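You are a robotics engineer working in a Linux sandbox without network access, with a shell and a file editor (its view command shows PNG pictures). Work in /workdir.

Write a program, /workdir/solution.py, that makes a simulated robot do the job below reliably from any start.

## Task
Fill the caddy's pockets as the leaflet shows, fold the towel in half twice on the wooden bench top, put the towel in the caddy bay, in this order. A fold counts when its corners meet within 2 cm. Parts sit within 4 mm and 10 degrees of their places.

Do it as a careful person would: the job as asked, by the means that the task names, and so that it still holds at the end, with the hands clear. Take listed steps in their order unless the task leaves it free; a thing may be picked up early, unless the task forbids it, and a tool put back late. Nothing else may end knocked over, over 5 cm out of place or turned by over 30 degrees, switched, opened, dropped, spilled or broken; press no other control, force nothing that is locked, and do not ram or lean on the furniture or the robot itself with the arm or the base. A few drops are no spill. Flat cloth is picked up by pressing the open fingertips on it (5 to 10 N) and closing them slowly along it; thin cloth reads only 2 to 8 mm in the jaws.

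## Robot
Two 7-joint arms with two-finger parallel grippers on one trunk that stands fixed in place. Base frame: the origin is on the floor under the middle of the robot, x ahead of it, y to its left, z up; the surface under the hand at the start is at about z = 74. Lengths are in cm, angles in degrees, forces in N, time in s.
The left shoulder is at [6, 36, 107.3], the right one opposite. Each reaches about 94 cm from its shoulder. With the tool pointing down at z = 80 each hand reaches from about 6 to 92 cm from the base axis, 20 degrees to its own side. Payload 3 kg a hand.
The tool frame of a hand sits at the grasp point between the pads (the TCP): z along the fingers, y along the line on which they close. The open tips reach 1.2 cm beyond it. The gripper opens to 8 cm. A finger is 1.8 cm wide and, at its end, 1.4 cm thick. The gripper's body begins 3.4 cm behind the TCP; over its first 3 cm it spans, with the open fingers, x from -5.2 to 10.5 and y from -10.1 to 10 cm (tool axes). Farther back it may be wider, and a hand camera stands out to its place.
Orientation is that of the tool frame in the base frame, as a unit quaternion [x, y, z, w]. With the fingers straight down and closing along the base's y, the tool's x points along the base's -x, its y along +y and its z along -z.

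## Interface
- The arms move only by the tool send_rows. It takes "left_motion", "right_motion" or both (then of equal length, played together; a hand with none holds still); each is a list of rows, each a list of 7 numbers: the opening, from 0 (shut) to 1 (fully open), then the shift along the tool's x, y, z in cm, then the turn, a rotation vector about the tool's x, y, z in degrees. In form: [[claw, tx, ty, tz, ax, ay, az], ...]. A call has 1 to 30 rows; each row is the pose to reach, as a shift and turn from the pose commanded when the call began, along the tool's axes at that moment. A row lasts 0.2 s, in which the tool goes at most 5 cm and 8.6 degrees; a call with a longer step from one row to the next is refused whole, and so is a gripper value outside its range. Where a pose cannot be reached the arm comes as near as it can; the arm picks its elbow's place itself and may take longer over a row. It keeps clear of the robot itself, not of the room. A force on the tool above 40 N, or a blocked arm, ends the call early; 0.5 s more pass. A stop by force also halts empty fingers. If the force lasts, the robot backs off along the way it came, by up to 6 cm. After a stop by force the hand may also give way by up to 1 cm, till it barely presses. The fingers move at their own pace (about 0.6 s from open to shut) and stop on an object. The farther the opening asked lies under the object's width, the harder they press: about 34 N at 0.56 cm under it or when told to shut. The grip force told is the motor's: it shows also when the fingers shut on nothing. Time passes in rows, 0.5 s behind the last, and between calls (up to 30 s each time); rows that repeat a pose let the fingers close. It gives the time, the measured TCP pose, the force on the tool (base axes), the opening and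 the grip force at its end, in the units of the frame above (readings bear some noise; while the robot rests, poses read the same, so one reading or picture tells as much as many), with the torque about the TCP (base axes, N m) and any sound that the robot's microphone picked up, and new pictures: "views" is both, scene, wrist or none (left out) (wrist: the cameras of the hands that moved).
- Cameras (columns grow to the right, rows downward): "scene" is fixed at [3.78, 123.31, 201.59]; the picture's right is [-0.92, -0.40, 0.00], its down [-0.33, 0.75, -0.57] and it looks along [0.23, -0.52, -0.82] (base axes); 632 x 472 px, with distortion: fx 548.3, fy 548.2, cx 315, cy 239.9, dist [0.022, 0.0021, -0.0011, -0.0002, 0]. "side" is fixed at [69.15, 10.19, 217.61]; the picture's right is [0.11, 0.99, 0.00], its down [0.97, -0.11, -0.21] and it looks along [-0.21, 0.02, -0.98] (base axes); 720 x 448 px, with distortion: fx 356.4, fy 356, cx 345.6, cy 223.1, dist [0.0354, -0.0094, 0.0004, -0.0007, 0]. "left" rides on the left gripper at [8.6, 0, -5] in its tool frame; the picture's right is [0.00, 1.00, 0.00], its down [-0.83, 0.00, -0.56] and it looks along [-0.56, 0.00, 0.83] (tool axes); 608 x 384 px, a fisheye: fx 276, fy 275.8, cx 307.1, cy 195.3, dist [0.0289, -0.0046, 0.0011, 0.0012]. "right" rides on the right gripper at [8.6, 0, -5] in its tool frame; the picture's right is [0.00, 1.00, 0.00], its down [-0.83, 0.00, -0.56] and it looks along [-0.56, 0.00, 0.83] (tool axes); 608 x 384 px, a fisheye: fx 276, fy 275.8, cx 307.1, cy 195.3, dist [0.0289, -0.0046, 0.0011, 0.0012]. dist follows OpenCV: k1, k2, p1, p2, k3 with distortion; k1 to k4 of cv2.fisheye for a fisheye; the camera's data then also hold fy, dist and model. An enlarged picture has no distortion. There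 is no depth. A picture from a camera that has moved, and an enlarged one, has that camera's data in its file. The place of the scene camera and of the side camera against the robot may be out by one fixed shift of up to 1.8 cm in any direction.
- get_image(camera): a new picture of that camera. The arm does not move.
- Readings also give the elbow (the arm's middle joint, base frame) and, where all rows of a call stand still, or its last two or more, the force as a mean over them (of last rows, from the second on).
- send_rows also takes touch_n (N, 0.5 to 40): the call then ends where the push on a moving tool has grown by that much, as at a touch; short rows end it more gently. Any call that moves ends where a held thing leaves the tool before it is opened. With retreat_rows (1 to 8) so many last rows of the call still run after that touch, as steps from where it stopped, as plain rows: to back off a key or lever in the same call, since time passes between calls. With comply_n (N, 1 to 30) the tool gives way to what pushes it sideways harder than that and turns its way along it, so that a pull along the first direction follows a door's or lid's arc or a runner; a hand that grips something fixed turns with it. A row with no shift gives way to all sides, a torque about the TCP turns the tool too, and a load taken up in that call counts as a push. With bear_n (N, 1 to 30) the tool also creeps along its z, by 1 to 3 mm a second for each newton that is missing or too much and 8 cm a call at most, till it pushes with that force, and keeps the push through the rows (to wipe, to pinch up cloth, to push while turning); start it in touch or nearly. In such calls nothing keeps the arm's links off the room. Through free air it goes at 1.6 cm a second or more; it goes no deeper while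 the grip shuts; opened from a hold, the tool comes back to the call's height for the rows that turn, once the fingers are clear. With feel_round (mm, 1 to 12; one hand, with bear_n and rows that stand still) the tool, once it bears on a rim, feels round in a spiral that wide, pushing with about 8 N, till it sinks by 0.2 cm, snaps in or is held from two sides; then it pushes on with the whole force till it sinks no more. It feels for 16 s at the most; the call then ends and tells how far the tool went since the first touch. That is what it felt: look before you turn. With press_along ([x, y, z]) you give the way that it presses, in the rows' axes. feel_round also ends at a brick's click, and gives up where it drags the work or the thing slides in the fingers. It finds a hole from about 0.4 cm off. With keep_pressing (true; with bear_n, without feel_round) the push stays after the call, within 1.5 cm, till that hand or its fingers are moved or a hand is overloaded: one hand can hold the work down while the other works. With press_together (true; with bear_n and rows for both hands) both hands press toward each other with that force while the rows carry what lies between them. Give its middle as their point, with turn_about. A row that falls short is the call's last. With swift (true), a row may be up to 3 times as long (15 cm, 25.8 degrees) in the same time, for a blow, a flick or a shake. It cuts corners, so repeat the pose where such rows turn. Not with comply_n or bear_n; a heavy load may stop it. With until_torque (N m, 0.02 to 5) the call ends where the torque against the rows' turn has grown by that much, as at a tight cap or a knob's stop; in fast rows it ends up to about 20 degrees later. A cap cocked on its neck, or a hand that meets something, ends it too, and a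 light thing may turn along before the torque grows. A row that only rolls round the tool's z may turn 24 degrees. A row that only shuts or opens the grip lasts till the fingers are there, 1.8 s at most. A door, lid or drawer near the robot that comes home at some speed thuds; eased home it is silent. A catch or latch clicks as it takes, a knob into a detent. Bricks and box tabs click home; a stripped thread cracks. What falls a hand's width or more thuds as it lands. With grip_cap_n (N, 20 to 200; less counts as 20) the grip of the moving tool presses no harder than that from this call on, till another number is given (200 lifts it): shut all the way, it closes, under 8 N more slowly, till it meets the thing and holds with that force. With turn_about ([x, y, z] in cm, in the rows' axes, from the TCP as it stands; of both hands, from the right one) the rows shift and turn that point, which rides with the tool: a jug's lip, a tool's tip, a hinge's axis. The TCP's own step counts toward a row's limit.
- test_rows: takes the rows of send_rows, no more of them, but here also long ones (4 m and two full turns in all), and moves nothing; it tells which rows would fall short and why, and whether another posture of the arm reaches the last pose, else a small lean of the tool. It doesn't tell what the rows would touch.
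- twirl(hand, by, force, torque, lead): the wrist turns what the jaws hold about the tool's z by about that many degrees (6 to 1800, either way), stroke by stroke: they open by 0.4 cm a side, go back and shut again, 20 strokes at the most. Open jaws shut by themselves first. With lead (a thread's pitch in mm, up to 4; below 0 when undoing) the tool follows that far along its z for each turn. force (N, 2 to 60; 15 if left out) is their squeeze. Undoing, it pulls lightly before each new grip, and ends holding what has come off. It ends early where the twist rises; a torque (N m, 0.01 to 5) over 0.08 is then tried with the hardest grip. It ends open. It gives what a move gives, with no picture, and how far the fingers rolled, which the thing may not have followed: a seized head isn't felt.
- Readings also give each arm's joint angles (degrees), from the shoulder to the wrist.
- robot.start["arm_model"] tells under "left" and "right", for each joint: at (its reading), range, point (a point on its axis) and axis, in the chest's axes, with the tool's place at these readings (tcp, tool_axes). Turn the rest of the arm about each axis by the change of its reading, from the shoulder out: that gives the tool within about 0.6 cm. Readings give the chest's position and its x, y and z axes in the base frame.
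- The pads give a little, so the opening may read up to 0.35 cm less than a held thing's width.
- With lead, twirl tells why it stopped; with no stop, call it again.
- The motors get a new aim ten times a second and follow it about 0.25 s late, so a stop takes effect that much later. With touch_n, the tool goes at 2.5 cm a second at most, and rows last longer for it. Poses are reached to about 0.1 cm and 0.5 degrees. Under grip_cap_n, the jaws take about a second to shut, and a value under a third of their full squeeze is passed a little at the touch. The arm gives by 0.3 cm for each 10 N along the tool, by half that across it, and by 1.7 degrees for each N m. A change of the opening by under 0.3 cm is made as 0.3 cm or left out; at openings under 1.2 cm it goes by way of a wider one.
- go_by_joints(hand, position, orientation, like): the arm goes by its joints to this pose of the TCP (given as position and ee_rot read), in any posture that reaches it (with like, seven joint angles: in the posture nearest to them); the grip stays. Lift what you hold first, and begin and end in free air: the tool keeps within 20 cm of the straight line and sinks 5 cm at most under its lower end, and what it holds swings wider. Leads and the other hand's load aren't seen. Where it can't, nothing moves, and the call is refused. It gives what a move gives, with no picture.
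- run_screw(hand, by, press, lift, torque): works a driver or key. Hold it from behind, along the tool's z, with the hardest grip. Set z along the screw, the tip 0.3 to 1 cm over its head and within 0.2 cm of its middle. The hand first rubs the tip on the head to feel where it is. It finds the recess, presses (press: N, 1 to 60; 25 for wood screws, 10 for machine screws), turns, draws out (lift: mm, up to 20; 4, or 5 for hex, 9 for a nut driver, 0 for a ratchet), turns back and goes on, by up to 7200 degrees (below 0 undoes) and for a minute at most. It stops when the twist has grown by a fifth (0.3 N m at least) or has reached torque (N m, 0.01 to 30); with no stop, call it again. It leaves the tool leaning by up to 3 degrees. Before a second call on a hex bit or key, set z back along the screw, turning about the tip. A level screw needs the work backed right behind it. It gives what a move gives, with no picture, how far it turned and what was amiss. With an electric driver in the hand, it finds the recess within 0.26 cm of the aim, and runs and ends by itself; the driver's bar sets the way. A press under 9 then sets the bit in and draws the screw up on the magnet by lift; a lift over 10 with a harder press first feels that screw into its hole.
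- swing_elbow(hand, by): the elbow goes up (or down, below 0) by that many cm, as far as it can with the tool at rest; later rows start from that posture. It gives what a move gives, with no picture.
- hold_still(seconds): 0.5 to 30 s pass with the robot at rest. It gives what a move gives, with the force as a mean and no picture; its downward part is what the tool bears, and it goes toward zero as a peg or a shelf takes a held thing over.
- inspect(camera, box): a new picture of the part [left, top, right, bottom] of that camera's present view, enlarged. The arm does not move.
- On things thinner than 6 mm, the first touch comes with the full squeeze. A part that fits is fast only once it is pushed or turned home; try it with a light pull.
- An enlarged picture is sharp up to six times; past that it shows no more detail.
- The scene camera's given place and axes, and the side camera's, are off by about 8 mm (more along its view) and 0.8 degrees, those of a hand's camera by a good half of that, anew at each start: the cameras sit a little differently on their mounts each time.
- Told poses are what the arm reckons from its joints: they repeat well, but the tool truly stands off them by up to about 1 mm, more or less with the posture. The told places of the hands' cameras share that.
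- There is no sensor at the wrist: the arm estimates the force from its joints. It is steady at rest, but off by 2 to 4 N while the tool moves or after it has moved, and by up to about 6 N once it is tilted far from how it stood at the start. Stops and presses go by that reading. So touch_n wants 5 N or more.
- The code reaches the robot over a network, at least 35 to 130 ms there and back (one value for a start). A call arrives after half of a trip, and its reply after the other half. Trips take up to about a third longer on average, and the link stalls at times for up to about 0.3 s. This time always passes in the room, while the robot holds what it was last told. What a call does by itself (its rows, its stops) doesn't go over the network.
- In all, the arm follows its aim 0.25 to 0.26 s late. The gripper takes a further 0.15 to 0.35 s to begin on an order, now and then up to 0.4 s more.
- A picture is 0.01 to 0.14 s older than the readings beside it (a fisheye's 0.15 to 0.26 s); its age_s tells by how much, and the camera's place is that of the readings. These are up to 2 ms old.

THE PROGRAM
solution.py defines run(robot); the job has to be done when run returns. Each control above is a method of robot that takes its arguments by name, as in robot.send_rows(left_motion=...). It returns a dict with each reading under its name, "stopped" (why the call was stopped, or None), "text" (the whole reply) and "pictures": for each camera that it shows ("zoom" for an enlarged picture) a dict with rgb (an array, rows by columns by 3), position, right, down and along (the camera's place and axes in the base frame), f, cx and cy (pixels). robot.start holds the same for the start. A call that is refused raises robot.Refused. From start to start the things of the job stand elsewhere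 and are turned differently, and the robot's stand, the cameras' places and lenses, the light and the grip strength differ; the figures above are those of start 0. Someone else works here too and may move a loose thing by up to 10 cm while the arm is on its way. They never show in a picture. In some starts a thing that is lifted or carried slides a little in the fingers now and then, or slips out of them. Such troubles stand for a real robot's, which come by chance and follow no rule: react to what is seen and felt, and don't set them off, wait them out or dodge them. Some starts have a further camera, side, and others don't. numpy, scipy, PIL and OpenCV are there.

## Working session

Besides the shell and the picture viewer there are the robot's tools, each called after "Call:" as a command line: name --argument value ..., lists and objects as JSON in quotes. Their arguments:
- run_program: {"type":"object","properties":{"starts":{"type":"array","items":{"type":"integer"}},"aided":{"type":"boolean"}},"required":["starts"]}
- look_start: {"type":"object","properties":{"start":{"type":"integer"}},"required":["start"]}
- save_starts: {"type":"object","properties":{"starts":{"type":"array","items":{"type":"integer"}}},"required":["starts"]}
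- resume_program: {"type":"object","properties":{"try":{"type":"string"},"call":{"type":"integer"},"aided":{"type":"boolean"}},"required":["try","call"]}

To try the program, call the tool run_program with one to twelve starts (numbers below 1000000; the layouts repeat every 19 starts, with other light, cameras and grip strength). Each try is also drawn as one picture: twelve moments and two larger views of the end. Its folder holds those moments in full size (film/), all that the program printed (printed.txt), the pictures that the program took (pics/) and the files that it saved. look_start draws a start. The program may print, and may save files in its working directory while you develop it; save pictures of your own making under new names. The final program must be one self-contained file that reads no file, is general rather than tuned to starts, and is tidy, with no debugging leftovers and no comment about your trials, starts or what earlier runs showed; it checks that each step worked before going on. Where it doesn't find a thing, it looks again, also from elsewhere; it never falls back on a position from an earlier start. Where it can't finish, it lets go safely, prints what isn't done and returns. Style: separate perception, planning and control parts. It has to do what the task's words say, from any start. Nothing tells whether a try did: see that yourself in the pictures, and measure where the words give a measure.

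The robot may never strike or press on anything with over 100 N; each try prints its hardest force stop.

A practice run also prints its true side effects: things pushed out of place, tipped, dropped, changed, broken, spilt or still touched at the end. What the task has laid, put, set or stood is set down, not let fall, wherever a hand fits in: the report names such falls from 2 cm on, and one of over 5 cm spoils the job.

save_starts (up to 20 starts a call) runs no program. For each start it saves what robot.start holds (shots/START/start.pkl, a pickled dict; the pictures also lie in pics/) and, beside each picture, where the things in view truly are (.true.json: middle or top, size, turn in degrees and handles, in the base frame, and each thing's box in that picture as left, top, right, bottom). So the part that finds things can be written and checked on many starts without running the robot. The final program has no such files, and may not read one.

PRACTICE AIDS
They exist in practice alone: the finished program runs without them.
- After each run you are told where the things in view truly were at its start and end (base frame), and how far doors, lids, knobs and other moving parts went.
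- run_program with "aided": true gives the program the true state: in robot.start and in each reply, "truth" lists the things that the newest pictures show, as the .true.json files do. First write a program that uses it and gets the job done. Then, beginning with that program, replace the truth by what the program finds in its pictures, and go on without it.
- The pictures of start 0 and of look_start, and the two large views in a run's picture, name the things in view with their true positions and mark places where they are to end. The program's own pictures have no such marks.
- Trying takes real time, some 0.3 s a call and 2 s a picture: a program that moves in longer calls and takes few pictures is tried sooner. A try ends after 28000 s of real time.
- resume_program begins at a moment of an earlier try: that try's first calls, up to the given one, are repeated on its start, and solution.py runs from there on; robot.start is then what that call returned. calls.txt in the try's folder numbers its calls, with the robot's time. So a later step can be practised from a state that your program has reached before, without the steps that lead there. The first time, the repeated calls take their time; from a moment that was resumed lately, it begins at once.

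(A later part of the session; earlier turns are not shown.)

View /workdir/v/m.png

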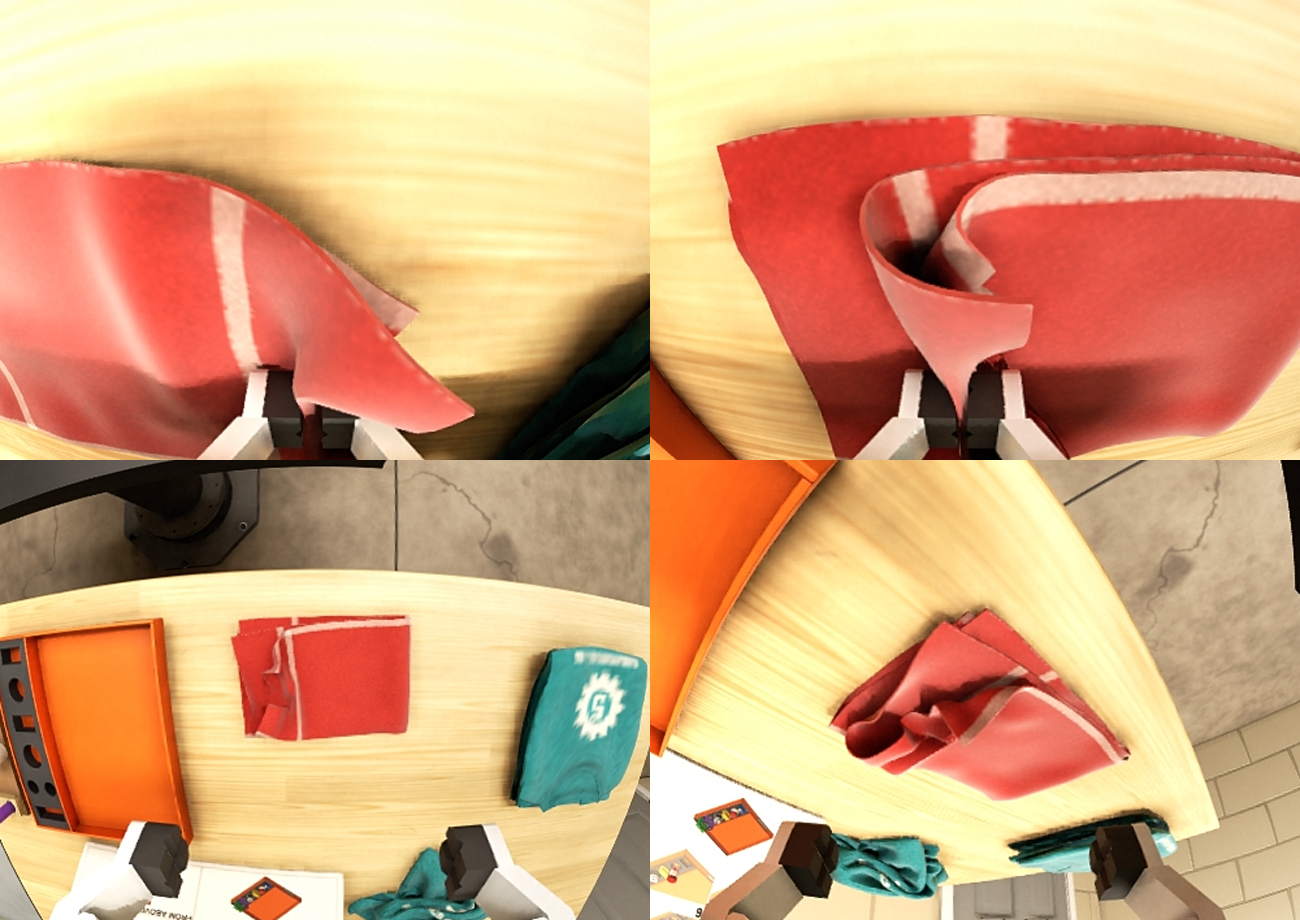

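```bash
cd /workdir && ls && wc -l src/*.py r_*.py
```

```text
__pycache__
build.py
cam.py
crop.py
dev.py
ed.py
ex.py
kin.py
lg.py
mont.py
pics
queue.txt
r_d1.py
r_run.py
r_t1.py
r_t2.py
r_t3.py
r_x.py
runs
shots
solution.py
src
start0
t1.py
t10.py
t11.py
t12.py
t13.py
t14.py
t15.py
t16.py
t17.py
t18.py
t19.py
t2.py
t20.py
t21.py
t22.py
t3.py
t4.py
t5.py
t6.py
t7.py
t8.py
t9.py
tab.py
tw.py
v
variant.txt
   118 src/a_head.py
   155 src/b_models.py
   285 src/c_view.py
   390 src/d_find.py
   127 src/d_towel.py
   316 src/e_plan.py
   122 src/e_towel.py
   116 src/f_control.py
   254 src/g_parts.py
   324 src/h_towel.py
     5 src/z_run.py
   314 r_d1.py
   334 r_run.py
    16 r_t1.py
    11 r_t2.py
    31 r_t3.py
     4 r_x.py
  2922 total
```

```bash
cd /workdir && cat r_t1.py r_x.py && cat r_d1.py
```

```text
def quick_scene(arms):
    k = Kitting(arms); arms.go('left', PARKING['left'])
    first, caddy = k.sight_caddy(); middle = caddy((0, -20, 2))
    views = [first] + [k.view_from(middle + offset, *angles) for offset, *angles in (((0, 0, 0), -60, 40, 32), ((0, -2, 0), 90, 48, 32), ((11, -1, 0), 130, 15, 27))]
    scene = Scene(calibrate(views, caddy)); scene.leaflet = find_leaflet(views, scene.caddy)
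    f = Folding(arms, scene); f.prepare(); arms.wall = f.wall
    pickle.dump((scene.caddy.p, scene.caddy.R, scene.leaflet and scene.leaflet.p, scene.bare, scene.clutter, f.wall, {h: (m.error, m.gain) for h, m in arms.mounts.items()}), open('state.pkl', 'wb'))
    return f
def restore(arms, run):
    p, R, leaf, bare, clutter, wall, mounts = pickle.load(open(f'/workdir/runs/{run}/state.pkl', 'rb'))
    scene = Scene(Pose(p, R), leaflet=None if leaf is None else Pose(leaf), bare=bare, clutter=clutter)
    for h, (e, g) in mounts.items(): arms.mounts[h].error, arms.mounts[h].gain = e, g
    f = Folding(arms, scene); f.wall = arms.wall = wall; f.relief = Relief(scene, clutter_height=4.2); f.right_end = wall + 3.6
    return f
def run(robot):
    arms = Arms(robot); f = restore(arms, '038_start0'); cloth = f.cloth
    try: nfold(f, **[dict(depth=4.4, short=5.8), dict(depth=4.4, short=5.0, low=3.0)][variant()])
    except Exception: LOG(__import__('traceback').format_exc())


def peek(f, point, yaw, slant=50, distance=22):
    f.arms.go('left', f.cloth.raised('left', 12), viewpoint('left', point, yaw, slant, distance), opening=OPEN)
    f.arms.look('left')
def drape1(f, edge, opening=5.6, mid=13.3, run=15.5, low=2.2, inset=1.6):
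    arms, cloth = f.arms, f.cloth
    P = {h: ridge_pinch(h, (edge.left - inset * edge.along if h == 'left' else edge.right + inset * edge.along) + mid * edge.inward, -edge.inward, HOLD_YAW[h], opening) for h in HANDS}
    LOG('fits', [p.fits(f.relief) for p in P.values()])
    for p in P.values(): cloth.hover(p)
    if not cloth.sweep(*P.values()): return False
    span = np.linalg.norm(arms.pose('left').p - arms.pose('right').p)
    hang = 14 - opening / 2 + 1.2
    y = f.wall + 4.3
    cloth.lead({h: cloth.raised(h, 8) for h in HANDS}, abreast(44, y, 20, span), abreast(28, y, 20, span), speed=3)
    MARK(arms, 'hang 1', arms.pose('left').p, arms.pose('right').p)
    cloth.lead(abreast(27.5, y, 7, span), abreast(32, y, 3.5, span), abreast(47, y, 3.0, span), abreast(50, y, low, span), speed=2)
    MARK(arms, 'held 1', arms.pose('left').p, arms.pose('right').p)
    cloth.sweeper = {h: -s for h, s in cloth.sweeper.items()}; cloth.release(*HANDS, opening=4.0)
    arms.go('right', cloth.raised('right', 16), f.aside('right'))
    return True
def strip_frame(outline):
    pts = outline.points
    (cx, cy), (a, b), ang = cv2.minAreaRect(np.float32(pts[:, :2]))
    way = turn(Z, ang + (0 if a > b else 90)) @ X
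    way = way * np.sign(way[1] + 1e-9); across = np.cross(way, Z)
    e, g = outline.extent(way), outline.extent(across)
    LOG('rect', np.ptp(e).round(2), np.ptp(g).round(2), 'heading', round(heading(way), 1))
    return at_height(e.mean() * way + g.mean() * across, 0.15), way, across
def drape2(f, opening=5.6, shift=0.0, rows=10, press=7, low=2.2, pitch=0, up=4.5, down=2.2, wide=4.5, deep=0.3):
    arms, cloth = f.arms, f.cloth
    o = f.survey(yaws=(0,), height=0.15); MARK(arms, 'FOLD1')
    c, way, across = strip_frame(o)
    p = ridge_pinch('left', c + shift * across, -way, 0, opening)
    if not (cloth.hover(p) and cloth.sweep(p, rows=rows, press=press)): return False
    arms.go('left', p.pose(1, up), p.pose(1, down), speed=1.0)
    q = ridge_pinch('left', c, -way, 0, wide)
    arms.follow({'left': [Step(opening=wide, rows=2), Step(rows=2), Step(q.pose(1, down)), Step(q.pose(1, deep))]}, speed=1.5)
    MARK(arms, 'open')
    arms.follow({'left': [Step(opening=0.0, rows=5), Step()]}); shift = 0
    at = lambda y, h, pitch=0: cloth_pose('left', (44 + shift, f.wall + y, TABLE + h), 0, pitch)
    arms.go('left', cloth.raised('left', 8), speed=1.5); MARK(arms, 'lift 2', arms.width('left'))
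    arms.go('left', cloth.raised('left', 16), at(32, 25, pitch), at(44, 24, pitch), speed=2)
    MARK(arms, 'hang 2', arms.pose('left').p, arms.width('left'))
    arms.go('left', at(42, 21, pitch), at(26, 16, pitch), at(13, 5), at(8, low), speed=2)
    cloth.release('left', opening=5.0)
    o = f.survey(18, yaws=(0,), height=0.4); MARK(arms, 'FOLD2')
    c, way, across = strip_frame(o)
    return o
def variant():
    n = int(open('/workdir/variant.txt').read()); open('/workdir/variant.txt', 'w').write(str(n + 1)); return n
def carry(f, depth=4.8, margin=1.4, step=0.3, style='wall', sym=False, rows=14):
    arms, cloth, caddy = f.arms, f.cloth, f.scene.caddy
    o = f.survey(18, yaws=(0,), height=0.6); c, way, across = strip_frame(o)
    spine = c - way * np.ptp(o.extent(way)) / 2
    p = Pinch('left', spine, -way, yaw_along(way, 0), depth=depth, margin=margin, step=step)
    if sym: p = ridge_pinch('left', spine + depth * way, -way, 0, 8)
    if not (cloth.hover(p) and cloth.sweep(p, rows=rows)): return False
    MARK(arms, 'pinched', arms.pose('left').p)
    at = lambda x, y, h, yaw=90, pitch=0: Pose(caddy((x, y, h)), tool_turn(yaw, pitch))
    start = arms.pose('left')
    if style == 'curve':
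        path = [Pose(at_height(start.p - 2 * way, 3.0), start.R)] + [at(*a) for a in ((-7.5, 19, 5.0, 0), (-7.0, 11, 5.0, 3), (-5.0, 5, 4.6, 15, 5), (0, 2.5, 4.2, 45, 12), (8.5, 3, 3.6, 72, 12))]
    else:
        arms.go('left', Pose(at_height(start.p + 3 * way, 14), start.R), Pose(at_height(start.p + 8 * way, 25), start.R), speed=2)
        MARK(arms, 'hang 3', arms.pose('left').p)
        arms.go('left', at(-18 if style == 'wall' else -13, 4, 26, 90), speed=2.5, spin=5)
        path = [at(-17, 4, 22, 90), at(-8, 4, 9, 90), at(3, 4, 5, 90), at(9.5, 4, 3.6, 90)] if style == 'wall' else [at(-13, 4, 22, 90), at(6, 4, 4.5, 90), at(9.5, 4, 3.6, 90)]
    for pose in path:
        arms.go('left', pose, speed=1.5); MARK(arms, 'carry', pose.p)
    cloth.release('left', opening=3.0)
    f.survey(-9, yaws=(0,), height=1.0)
    MARK(arms, 'STOWED')
    peek(f, caddy((-6, 4, 1)), -20, 40, 22)
    return True
def normal2(f, sign=1, depth=4.8, short=4.4, low=2.4, rows=12, pull=6, opening=7, step=0.15, margin=0.7):
    """sign 1: the left end goes onto the right one."""
    arms, cloth = f.arms, f.cloth
    o = f.survey(yaws=(0,), height=0.2); MARK(arms, 'FOLD1')
    c, way, across = strip_frame(o); way = way * sign; half = np.ptp(o.extent(way)) / 2 + 0.1
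    p = Pinch('left', c + half * way, way, yaw_along(way, 0), depth=depth, margin=margin, step=step)
    if not (cloth.hover(p) and cloth.sweep(p, rows=rows)): return False
    at = lambda s, h: cloth_pose('left', at_height(c + s * way, h), p.yaw)
    arms.go('left', at(half - 4.8, 7), at(half - 4.8 + pull, 7), speed=2)
    crease = pull + 1.2
    arms.go('left', *[at(crease + 14.5 * np.cos(a), 1.4 + 14.5 * np.sin(a)) for a in np.radians((40, 65, 90))], speed=2)
    o = f.see('left', 0.1); MARK(arms, 'top')
    ends = sorted(o.corners, key=lambda k: k.tip @ way)[:2]
    target = np.mean([k.tip for k in ends], 0); LOG('target', target, ends)
    arms.go('left', *[cloth_pose('left', q, p.yaw) for q in landing(target, way, 19.6, short, low)], speed=1.5)
    MARK(arms, 'held 2', arms.pose('left').p)
    cloth.sweeper['left'] *= -1
    cloth.release('left', opening=opening)
    o = f.survey(18, yaws=(0,), height=0.4); MARK(arms, 'FOLD2')
    c, way, across = strip_frame(o)
    peek(f, c - 5 * way * sign, 20 * sign, 55, 22)
    return o
def rake(f, start, way, length, height=0.9, opening=7.0, speed=1.5, hand='left', near=0):
    yaw = yaw_along(np.cross(way, Z), near)
    at = lambda s, h: cloth_pose(hand, at_height(start + s * way, TIP + h), yaw)
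    f.arms.go(hand, f.cloth.raised(hand, 10), at(0, 9), at(0, 3), opening=opening)
    f.arms.go(hand, at(0.5, height), at(length, height), at(length + 1, 4), speed=speed)
def fold2(f, sign=1, depth=5.4, step=0.35, pull=10, roll=45, tip=4.0, extra=0.0, back=7, rise=0.0, opening=7.0):
    """sign 1: the left end goes onto the right one."""
    arms, cloth = f.arms, f.cloth
    o = f.survey(yaws=(0,), height=0.2); MARK(arms, 'FOLD1')
    c, way, across = strip_frame(o); way = way * sign; half = np.ptp(o.extent(way)) / 2 + 0.1
    p = Pinch('left', c + half * way, way, yaw_along(way, 0), depth=depth, margin=1.0, step=step)
    if not (cloth.hover(p) and cloth.sweep(p, rows=8)): return False
    def at(point, tilt=0):
        R = turn(np.cross(-Z, way), tilt) @ tool_turn(p.yaw, 0)
        return Pose(point - TIP * R[:, 2], R)
    arms.go('left', at(at_height(c + (half - depth) * way, 6)), at(at_height(c + (half - depth + pull) * way, 6)), speed=2.5)
    r = 19.6 - depth; crease = at_height(c + (pull + 1.2) * way, 0.3)
    arc = lambda a, k=1: crease + k * r * (np.cos(np.radians(a)) * way + np.sin(np.radians(a)) * Z)
    arms.go('left', at(arc(45, .95)), at(arc(70, .92)), at(arc(95, .9)), speed=2.5)
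    o = f.see('left', 0.1); MARK(arms, 'top')
    ends = sorted(o.corners, key=lambda k: k.tip @ way)[:2]
    target = np.mean([k.tip for k in ends], 0); LOG('target', target, ends)
    crease = at_height(target + 19.6 * way, 0.3); r -= extra; last = 180 - np.degrees(np.arcsin((tip - 0.3) / r))
    end = at(arc(last), roll)
    arms.go('left', at(arc(125, .9), roll / 2), at(arc(148, .95), roll), end, speed=1.5, spin=5)
    MARK(arms, 'held 2', arms.pose('left').p)
    up = end.R[:, 1] * np.sign(end.R[2, 1]); wide = end.shifted(up * opening / 2)
    arms.follow({'left': [Step(wide, opening, rows=4), Step(rows=3)]}); MARK(arms, 'open')
    arms.go('left', wide.shifted(-back * way + rise * Z), speed=1.0); MARK(arms, 'back')
    arms.go('left', wide.shifted(-back * way + 10 * Z))
    o = f.survey(22, yaws=(0,), height=0.4); MARK(arms, 'FOLD2')
    c, way, across = strip_frame(o)
    peek(f, c - 5 * way * sign, 20 * sign, 55, 22)
    return o
def pat(f, point, yaw, opening=7.0, force=8):
    at = lambda h: cloth_pose('left', at_height(point, TIP + h), yaw)
    f.arms.go('left', f.cloth.raised('left', 10), at(9), at(3.5), opening=opening)
    f.arms.go('left', at(0.7), speed=0.7)
    f.arms.follow({'left': [Step(rows=6)]}, bear_n=force); MARK(f.arms, 'pressed', f.arms.pose('left').p)
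    f.arms.go('left', at(2), at(7), speed=1.5); MARK(f.arms, 'patted')
def zoom(f, point, yaw, slant=62, distance=16):
    f.arms.go('left', f.cloth.raised('left', 12), viewpoint('left', point, yaw, slant, distance), opening=OPEN)
    f.arms.look('left')
def drape3(f, opening=6.6, shift=0.0, rows=8, press=15, low=2.2, twist=0, lay=True):
    arms, cloth = f.arms, f.cloth
    o = f.survey(yaws=(0,), height=0.15); MARK(arms, 'FOLD1')
    c, way, across = strip_frame(o)
    p = ridge_pinch('left', c + shift * across, -way, 0, opening); cloth.sweeper['left'] = 1
    cloth.hover(p); arms.go('left', p.pose(lift=1.4), opening=opening); arms.go('left', p.pose(lift=0.1), speed=0.6)
    tw = lambda a: Pose(p.pose(lift=0.1).p, turn(Z, a) @ p.pose().R)
    steps = [Step(rows=6)] + ([Step(tw(twist), opening - 0.8, rows=3), Step(tw(0), opening - 1.6, rows=3)] if twist else []) + [Step(opening=3.4, rows=rows // 2), Step(rows=2)]
    arms.follow({'left': steps}, bear_n=press); MARK(arms, 'half', arms.pose('left').p, arms.force('left'))
    arms.follow({'left': [Step(opening=0.0, rows=rows // 2), Step()]}, bear_n=press); MARK(arms, 'shut', arms.pose('left').p, arms.width('left'))
    arms.go('left', cloth.raised('left', 8), speed=1.5); MARK(arms, 'lift 2', arms.width('left'))
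    if not lay: return
    at = lambda y, h, pitch=0: cloth_pose('left', (44 + shift, f.wall + y, TABLE + h), 0, pitch)
    arms.go('left', cloth.raised('left', 16), at(32, 25), at(44, 24), speed=2)
    MARK(arms, 'hang 2', arms.pose('left').p, arms.width('left'))
    arms.go('left', at(42, 21), at(26, 16), at(13, 5), at(8, low), speed=2)
    cloth.release('left', opening=5.0)
    o = f.survey(18, yaws=(0,), height=0.4); MARK(arms, 'FOLD2')
def ridge(f, P, gather=1.6, ease=0.3, press=7, rows=6):
    arms, cloth = f.arms, f.cloth
    cloth.sweeper.update({p.hand: np.sign(p.pose().R[:, 1] @ p.way) for p in P})
    arms.follow({p.hand: [Step(p.pose(lift=7), p.opening), Step(p.pose(lift=1.4))] for p in P}, speed=3)
    arms.follow({p.hand: [Step(p.pose())] for p in P}, speed=0.6)
    arms.follow({p.hand: [Step(rows=4), Step(opening=max(p.opening - 2 * gather, 0), rows=rows), Step(rows=2)] for p in P}, bear_n=press)
    MARK(arms, 'gathered', *[(arms.pose(p.hand).p, arms.width(p.hand)) for p in P])
    arms.follow({p.hand: [Step(arms.pose(p.hand).shifted(ease * Z), rows=2), Step(opening=0.0, rows=3), Step()] for p in P})
    MARK(arms, 'shut', *[(arms.pose(p.hand).p, arms.width(p.hand)) for p in P])
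    return all(cloth.holds(p.hand) for p in P)
def drapeA(f, opening=5.8, mid=13.7, low=2.2, inset=1.6, **kw):
    arms, cloth = f.arms, f.cloth
    edge = near_edge(f.survey()); LOG(edge)
    P = [ridge_pinch(h, (edge.left - inset * edge.along if h == 'left' else edge.right + inset * edge.along) + mid * edge.inward, -edge.inward, HOLD_YAW[h], opening) for h in HANDS]
    LOG('fits', [p.fits(f.relief) for p in P])
    for p in P: cloth.hover(p)
    if not ridge(f, P, **kw): return False
    span = np.linalg.norm(arms.pose('left').p - arms.pose('right').p); y = f.wall + 2.2 + inset
    cloth.lead({h: cloth.raised(h, 8) for h in HANDS}, abreast(44, y, 20, span), abreast(28, y, 20, span), speed=3)
    MARK(arms, 'hang 1', arms.pose('left').p, arms.pose('right').p)
    cloth.lead(abreast(27.5, y, 7, span), abreast(32, y, 3.5, span), abreast(47, y, 3.0, span), abreast(50, y, low, span), speed=2)
    MARK(arms, 'held 1', arms.pose('left').p, arms.pose('right').p)
    cloth.sweeper = {h: np.sign(arms.pose(h).R[0, 1]) for h in HANDS}; cloth.release(*HANDS, opening=4.0)
    arms.go('right', cloth.raised('right', 16), f.aside('right'))
    o = f.survey(yaws=(0,), height=0.15); MARK(arms, 'FOLD1'); strip_frame(o)
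    return True
def drapeB(f, opening=8.0, mid=13.75, low=2.6, inset=1.6, roll=20, rows=10):
    arms, cloth = f.arms, f.cloth
    edge = near_edge(f.survey()); LOG(edge)
    P = [ridge_pinch(h, (edge.left - inset * edge.along if h == 'left' else edge.right + inset * edge.along) + mid * edge.inward, -edge.inward, HOLD_YAW[h], opening) for h in HANDS]
    for p in P: cloth.hover(p)
    if not cloth.sweep(*P, rows=rows): return False
    MARK(arms, 'shut', *[(arms.pose(p.hand).p, arms.width(p.hand)) for p in P])
    span = np.linalg.norm(arms.pose('left').p - arms.pose('right').p); y = f.wall + 2.2 + inset
    cloth.lead({h: cloth.raised(h, 8) for h in HANDS}, abreast(44, y, 18, span), abreast(28, y, 18, span), speed=3)
    MARK(arms, 'hang 1', arms.pose('left').p, arms.pose('right').p)
    lean = lambda pair, a: {h: Pose(p.p, turn(Y, a) @ p.R) for h, p in pair.items()}
    cloth.lead(abreast(27.5, y, 7, span), abreast(32, y, 3.5, span), lean(abreast(44, y, 3.2, span), roll), lean(abreast(48, y, low, span), roll), speed=2)
    MARK(arms, 'held 1', arms.pose('left').p, arms.pose('right').p)
    ends = {h: arms.pose(h).shifted(2.5 * X) for h in HANDS}
    arms.follow({h: [Step(e, 5.0, rows=4), Step(rows=2), Step(cloth_pose(h, e.p + 1 * X + 9 * Z))] for h, e in ends.items()}, speed=2)
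    arms.go('right', cloth.raised('right', 16), f.aside('right'))
    o = f.survey(yaws=(0,), height=0.15); MARK(arms, 'FOLD1'); c, way, across = strip_frame(o)
    peek(f, c + 3 * across, 150, 55, 26)
    return True
def drape4(f, opening=4.8, shift=0.0, rows=10, press=11, low=2.0, again=0, need=0.33):
    arms, cloth = f.arms, f.cloth
    o = f.see('left', 0.15); MARK(arms, 'FOLD1')
    c, way, across = strip_frame(o)
    p = ridge_pinch('left', c + shift * across, -way, 0, opening)
    cloth.hover(p); cloth.sweep(p, rows=rows, press=press); MARK(arms, 'shut', arms.width('left'))
    arms.go('left', cloth.raised('left', 7), speed=1.5); MARK(arms, 'lift 2', arms.width('left'))
    if arms.width('left') < need: return
    at = lambda x, y, h, yaw=0: cloth_pose('left', (x, f.wall + y, TABLE + h), yaw)
    arms.go('left', cloth.raised('left', 16), at(44, 24, 26), speed=2)
    arms.go('left', at(27, 22, 26, -90), speed=2, spin=5)
    MARK(arms, 'hang 2', arms.pose('left').p, arms.width('left'))
    arms.go('left', at(27.5, 22, 7, -90), at(32, 22, 3.5, -90), at(52, 22, 3, -90), at(55, 22, low, -90), speed=2)
    MARK(arms, 'held 2', arms.pose('left').p)
    e = arms.pose('left').shifted(2.5 * X)
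    arms.follow({'left': [Step(e, 5.0, rows=4), Step(rows=2), Step(e.shifted(1 * X + 9 * Z))]}, speed=2)
    o = f.survey(22, yaws=(0,), height=0.4); MARK(arms, 'FOLD2'); c, way, across = strip_frame(o)
    peek(f, c, 100, 55, 26)
def drape5(f, stages=((4.8, 1.8), (5.4, 0)), shift=0.0, press=8, low=2.0, need=0.33):
    arms, cloth = f.arms, f.cloth
    o = f.see('left', 0.15); MARK(arms, 'FOLD1')
    c, way, across = strip_frame(o)
    p = ridge_pinch('left', c + shift * across, -way, 0, stages[0][0])
    cloth.hover(p); arms.go('left', p.pose(lift=1.4), opening=p.opening)
    for wide, narrow in stages:
        arms.follow({'left': [Step(p.pose(lift=1.0), rows=2), Step(opening=wide, rows=2), Step(rows=2), Step(p.pose(lift=0.1))]}, speed=0.6)
        if wide != stages[0][0]: MARK(arms, 'open')
        arms.follow({'left': [Step(rows=4), Step(opening=narrow, rows=8), Step()]}, bear_n=press); MARK(arms, 'gathered', arms.width('left'), arms.pose('left').p)
    arms.go('left', cloth.raised('left', 7), speed=1.5); MARK(arms, 'lift 2', arms.width('left'))
    if arms.width('left') < need: return
    at = lambda x, y, h, yaw=0: cloth_pose('left', (x, f.wall + y, TABLE + h), yaw)
    arms.go('left', cloth.raised('left', 16), at(44, 32, 25), at(44, 42, 23), speed=2)
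    MARK(arms, 'hang 2', arms.pose('left').p, arms.width('left'))
    if not arms.go('left', at(44, 40, 19), at(44, 26, 12), at(44, 14, 3.5), at(44, 9, low), speed=2): return
    MARK(arms, 'held 2', arms.pose('left').p)
    e = arms.pose('left').shifted(-2.5 * Y)
    arms.follow({'left': [Step(e, 5.0, rows=4), Step(rows=2), Step(e.shifted(9 * Z))]}, speed=2)
    o = f.survey(18, yaws=(0,), height=0.4); MARK(arms, 'FOLD2'); c, way, across = strip_frame(o)
    peek(f, c, 20, 55, 26)
def drape6(f, opening=4.8, inset=1.2, press=7, low=2.2, pitch=0, yaw=0):
    arms, cloth = f.arms, f.cloth
    o = f.see('left', 0.15); MARK(arms, 'FOLD1')
    c, way, across = strip_frame(o)
    p = ridge_pinch('left', c + (6.9 - inset) * across, -way, yaw, opening)
    cloth.hover(p); cloth.sweep(p, rows=10, press=press); MARK(arms, 'shut', arms.width('left'))
    arms.go('left', cloth.raised('left', 7), speed=1.5); MARK(arms, 'lift 2', arms.width('left'))
    at = lambda x, y, h: cloth_pose('left', (x, f.wall + y, TABLE + h), yaw, pitch)
    arms.go('left', at(46, 22, 18), at(45, 28, 28), at(45, 42, 27), speed=2)
    MARK(arms, 'hang 2', arms.pose('left').p, arms.width('left'))
    if not arms.go('left', at(45, 42, 24), at(45, 26, 13), at(45, 13, 3.5), at(45, 8, low), speed=2): return
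    MARK(arms, 'held 2', arms.pose('left').p)
    e = arms.pose('left').shifted(-2.5 * Y)
    arms.follow({'left': [Step(e, 5.0, rows=4), Step(rows=2), Step(e.shifted(9 * Z))]}, speed=2)
    o = f.survey(18, yaws=(0,), height=0.4); MARK(arms, 'FOLD2'); c, way, across = strip_frame(o)
    peek(f, c, -60, 55, 26)
def sfold2(f, depth=5.2, step=0.35, low=2.4, short=4.2, extra=0.0):
    arms, cloth = f.arms, f.cloth
    o = f.see('left', 0.15); MARK(arms, 'FOLD1')
    c, way, across = strip_frame(o); half = np.ptp(o.extent(way)) / 2 + 0.2
    p = Pinch('left', c + half * way, way, yaw_along(way, 0), depth=depth, margin=0.9, step=step)
    if not (cloth.hover(p) and cloth.sweep(p, rows=8)): return False
    MARK(arms, 'shut', arms.width('left'))
    at = lambda y, h: cloth_pose('left', (45, f.wall + y, TABLE + h), 0)
    arms.go('left', cloth.raised('left', 8), at(33, 25), at(34, 40), at(44, 40), speed=2.5)
    MARK(arms, 'hang 2', arms.pose('left').p, arms.width('left'))
    arms.go('left', at(43, 35), at(28, 24), at(12, 14), speed=2)
    o = f.see('left', 0.1); MARK(arms, 'top')
    ends = sorted(o.corners, key=lambda k: -k.tip[1])[:2]; LOG(ends)
    C = TOWEL(arms); target = C[C[:, 2].argsort()[:2]].mean(0); LOG('target', target, np.mean([k.tip for k in ends], 0))
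    crease = at_height(target - 19.7 * Y, 1.3); r = 19.7 - short
    arc = lambda a, k=1: cloth_pose('left', crease + k * r * (np.cos(np.radians(a)) * Y + np.sin(np.radians(a)) * Z), 0)
    if not arms.go('left', arc(90, .9), arc(60, .92), arc(35, .96), arc(15), cloth_pose('left', at_height(target - (short - extra) * Y, low), 0), speed=1.5): return
    MARK(arms, 'held 2', arms.pose('left').p)
    cloth.release('left', opening=7)
    o = f.survey(30, yaws=(0,), height=0.4); MARK(arms, 'FOLD2'); c, way, across = strip_frame(o)
    peek(f, c + 5 * way, -40, 55, 24)
def nfold(f, depth=5.0, step=0.3, pull=8, low=2.4, short=4.0, opening=6):
    arms, cloth = f.arms, f.cloth
    o = f.see('left', 0.15); MARK(arms, 'FOLD1')
    c, way, across = strip_frame(o); half = np.ptp(o.extent(way)) / 2 + 0.2
    p = Pinch('left', c + half * way, way, yaw_along(way, 0), depth=depth, margin=0.9, step=step)
    if not (cloth.hover(p) and cloth.sweep(p, rows=8)): return False
    MARK(arms, 'shut', arms.width('left'))
    at = lambda point: cloth_pose('left', point, p.yaw)
    arms.go('left', at(at_height(c + (half - depth) * way, 6.5)), at(at_height(c + (half - depth + pull) * way, 6.5)), speed=2.5)
    r = 19.7 - short; crease = at_height(c + (pull + 0.5) * way, 1.3)
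    arc = lambda a, k=1: at(crease + k * r * (np.cos(np.radians(a)) * way + np.sin(np.radians(a)) * Z))
    arms.go('left', arc(45, .95), arc(70, .92), arc(95, .9), speed=2.5)
    o = f.see('left', 0.1); MARK(arms, 'top')
    ends = sorted(o.corners, key=lambda k: k.tip @ way)[:2]
    target = np.mean([k.tip for k in ends], 0); C = TOWEL(arms); true = C[C[:, 2].argsort()[:2]].mean(0); LOG('@ bias', (true - target) @ way); target = target + way * ((true - target) @ way)
    crease = at_height(target + 19.7 * way, 1.3)
    if not arms.go('left', arc(125, .9), arc(148, .95), arc(165), at(at_height(target + short * way, low)), speed=1.5): return
    MARK(arms, 'held 2', arms.pose('left').p)
    cloth.sweeper['left'] *= -1; cloth.release('left', opening=opening)
    o = f.survey(18, yaws=(0,), height=0.4); MARK(arms, 'FOLD2'); c, way, across = strip_frame(o)
    zoom(f, c - 3 * way, 50, 55, 24)

def edge_lay(f, y=36, low=2.0, hang=23, need=0.27):
    arms, cloth = f.arms, f.cloth
    if arms.width('left') < need: return
    at = lambda x, y, h, yaw=0: cloth_pose('left', (x, f.wall + y, TABLE + h), yaw)
    arms.go('left', cloth.raised('left', 16), at(44, 26, hang), speed=2)
    arms.go('left', at(36, y, hang, -45), at(28, y, hang, -90), speed=2, spin=5)
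    MARK(arms, 'hang 2', arms.pose('left').p, arms.width('left'))
    if not arms.go('left', at(28, y, 8, -90), at(32, y, 3.5, -90), at(49, y, 3, -90), at(52, y, low, -90), speed=2): return
    MARK(arms, 'held 2', arms.pose('left').p)
    e = arms.pose('left').shifted(2.5 * X)
    arms.follow({'left': [Step(e, 5.0, rows=4), Step(rows=2), Step(e.shifted(2 * X + 9 * Z))]}, speed=2)
    o = f.survey(30, yaws=(0,), height=0.4); MARK(arms, 'FOLD2'); c, way, across = strip_frame(o)
    zoom(f, c, 90, 58, 24)
```

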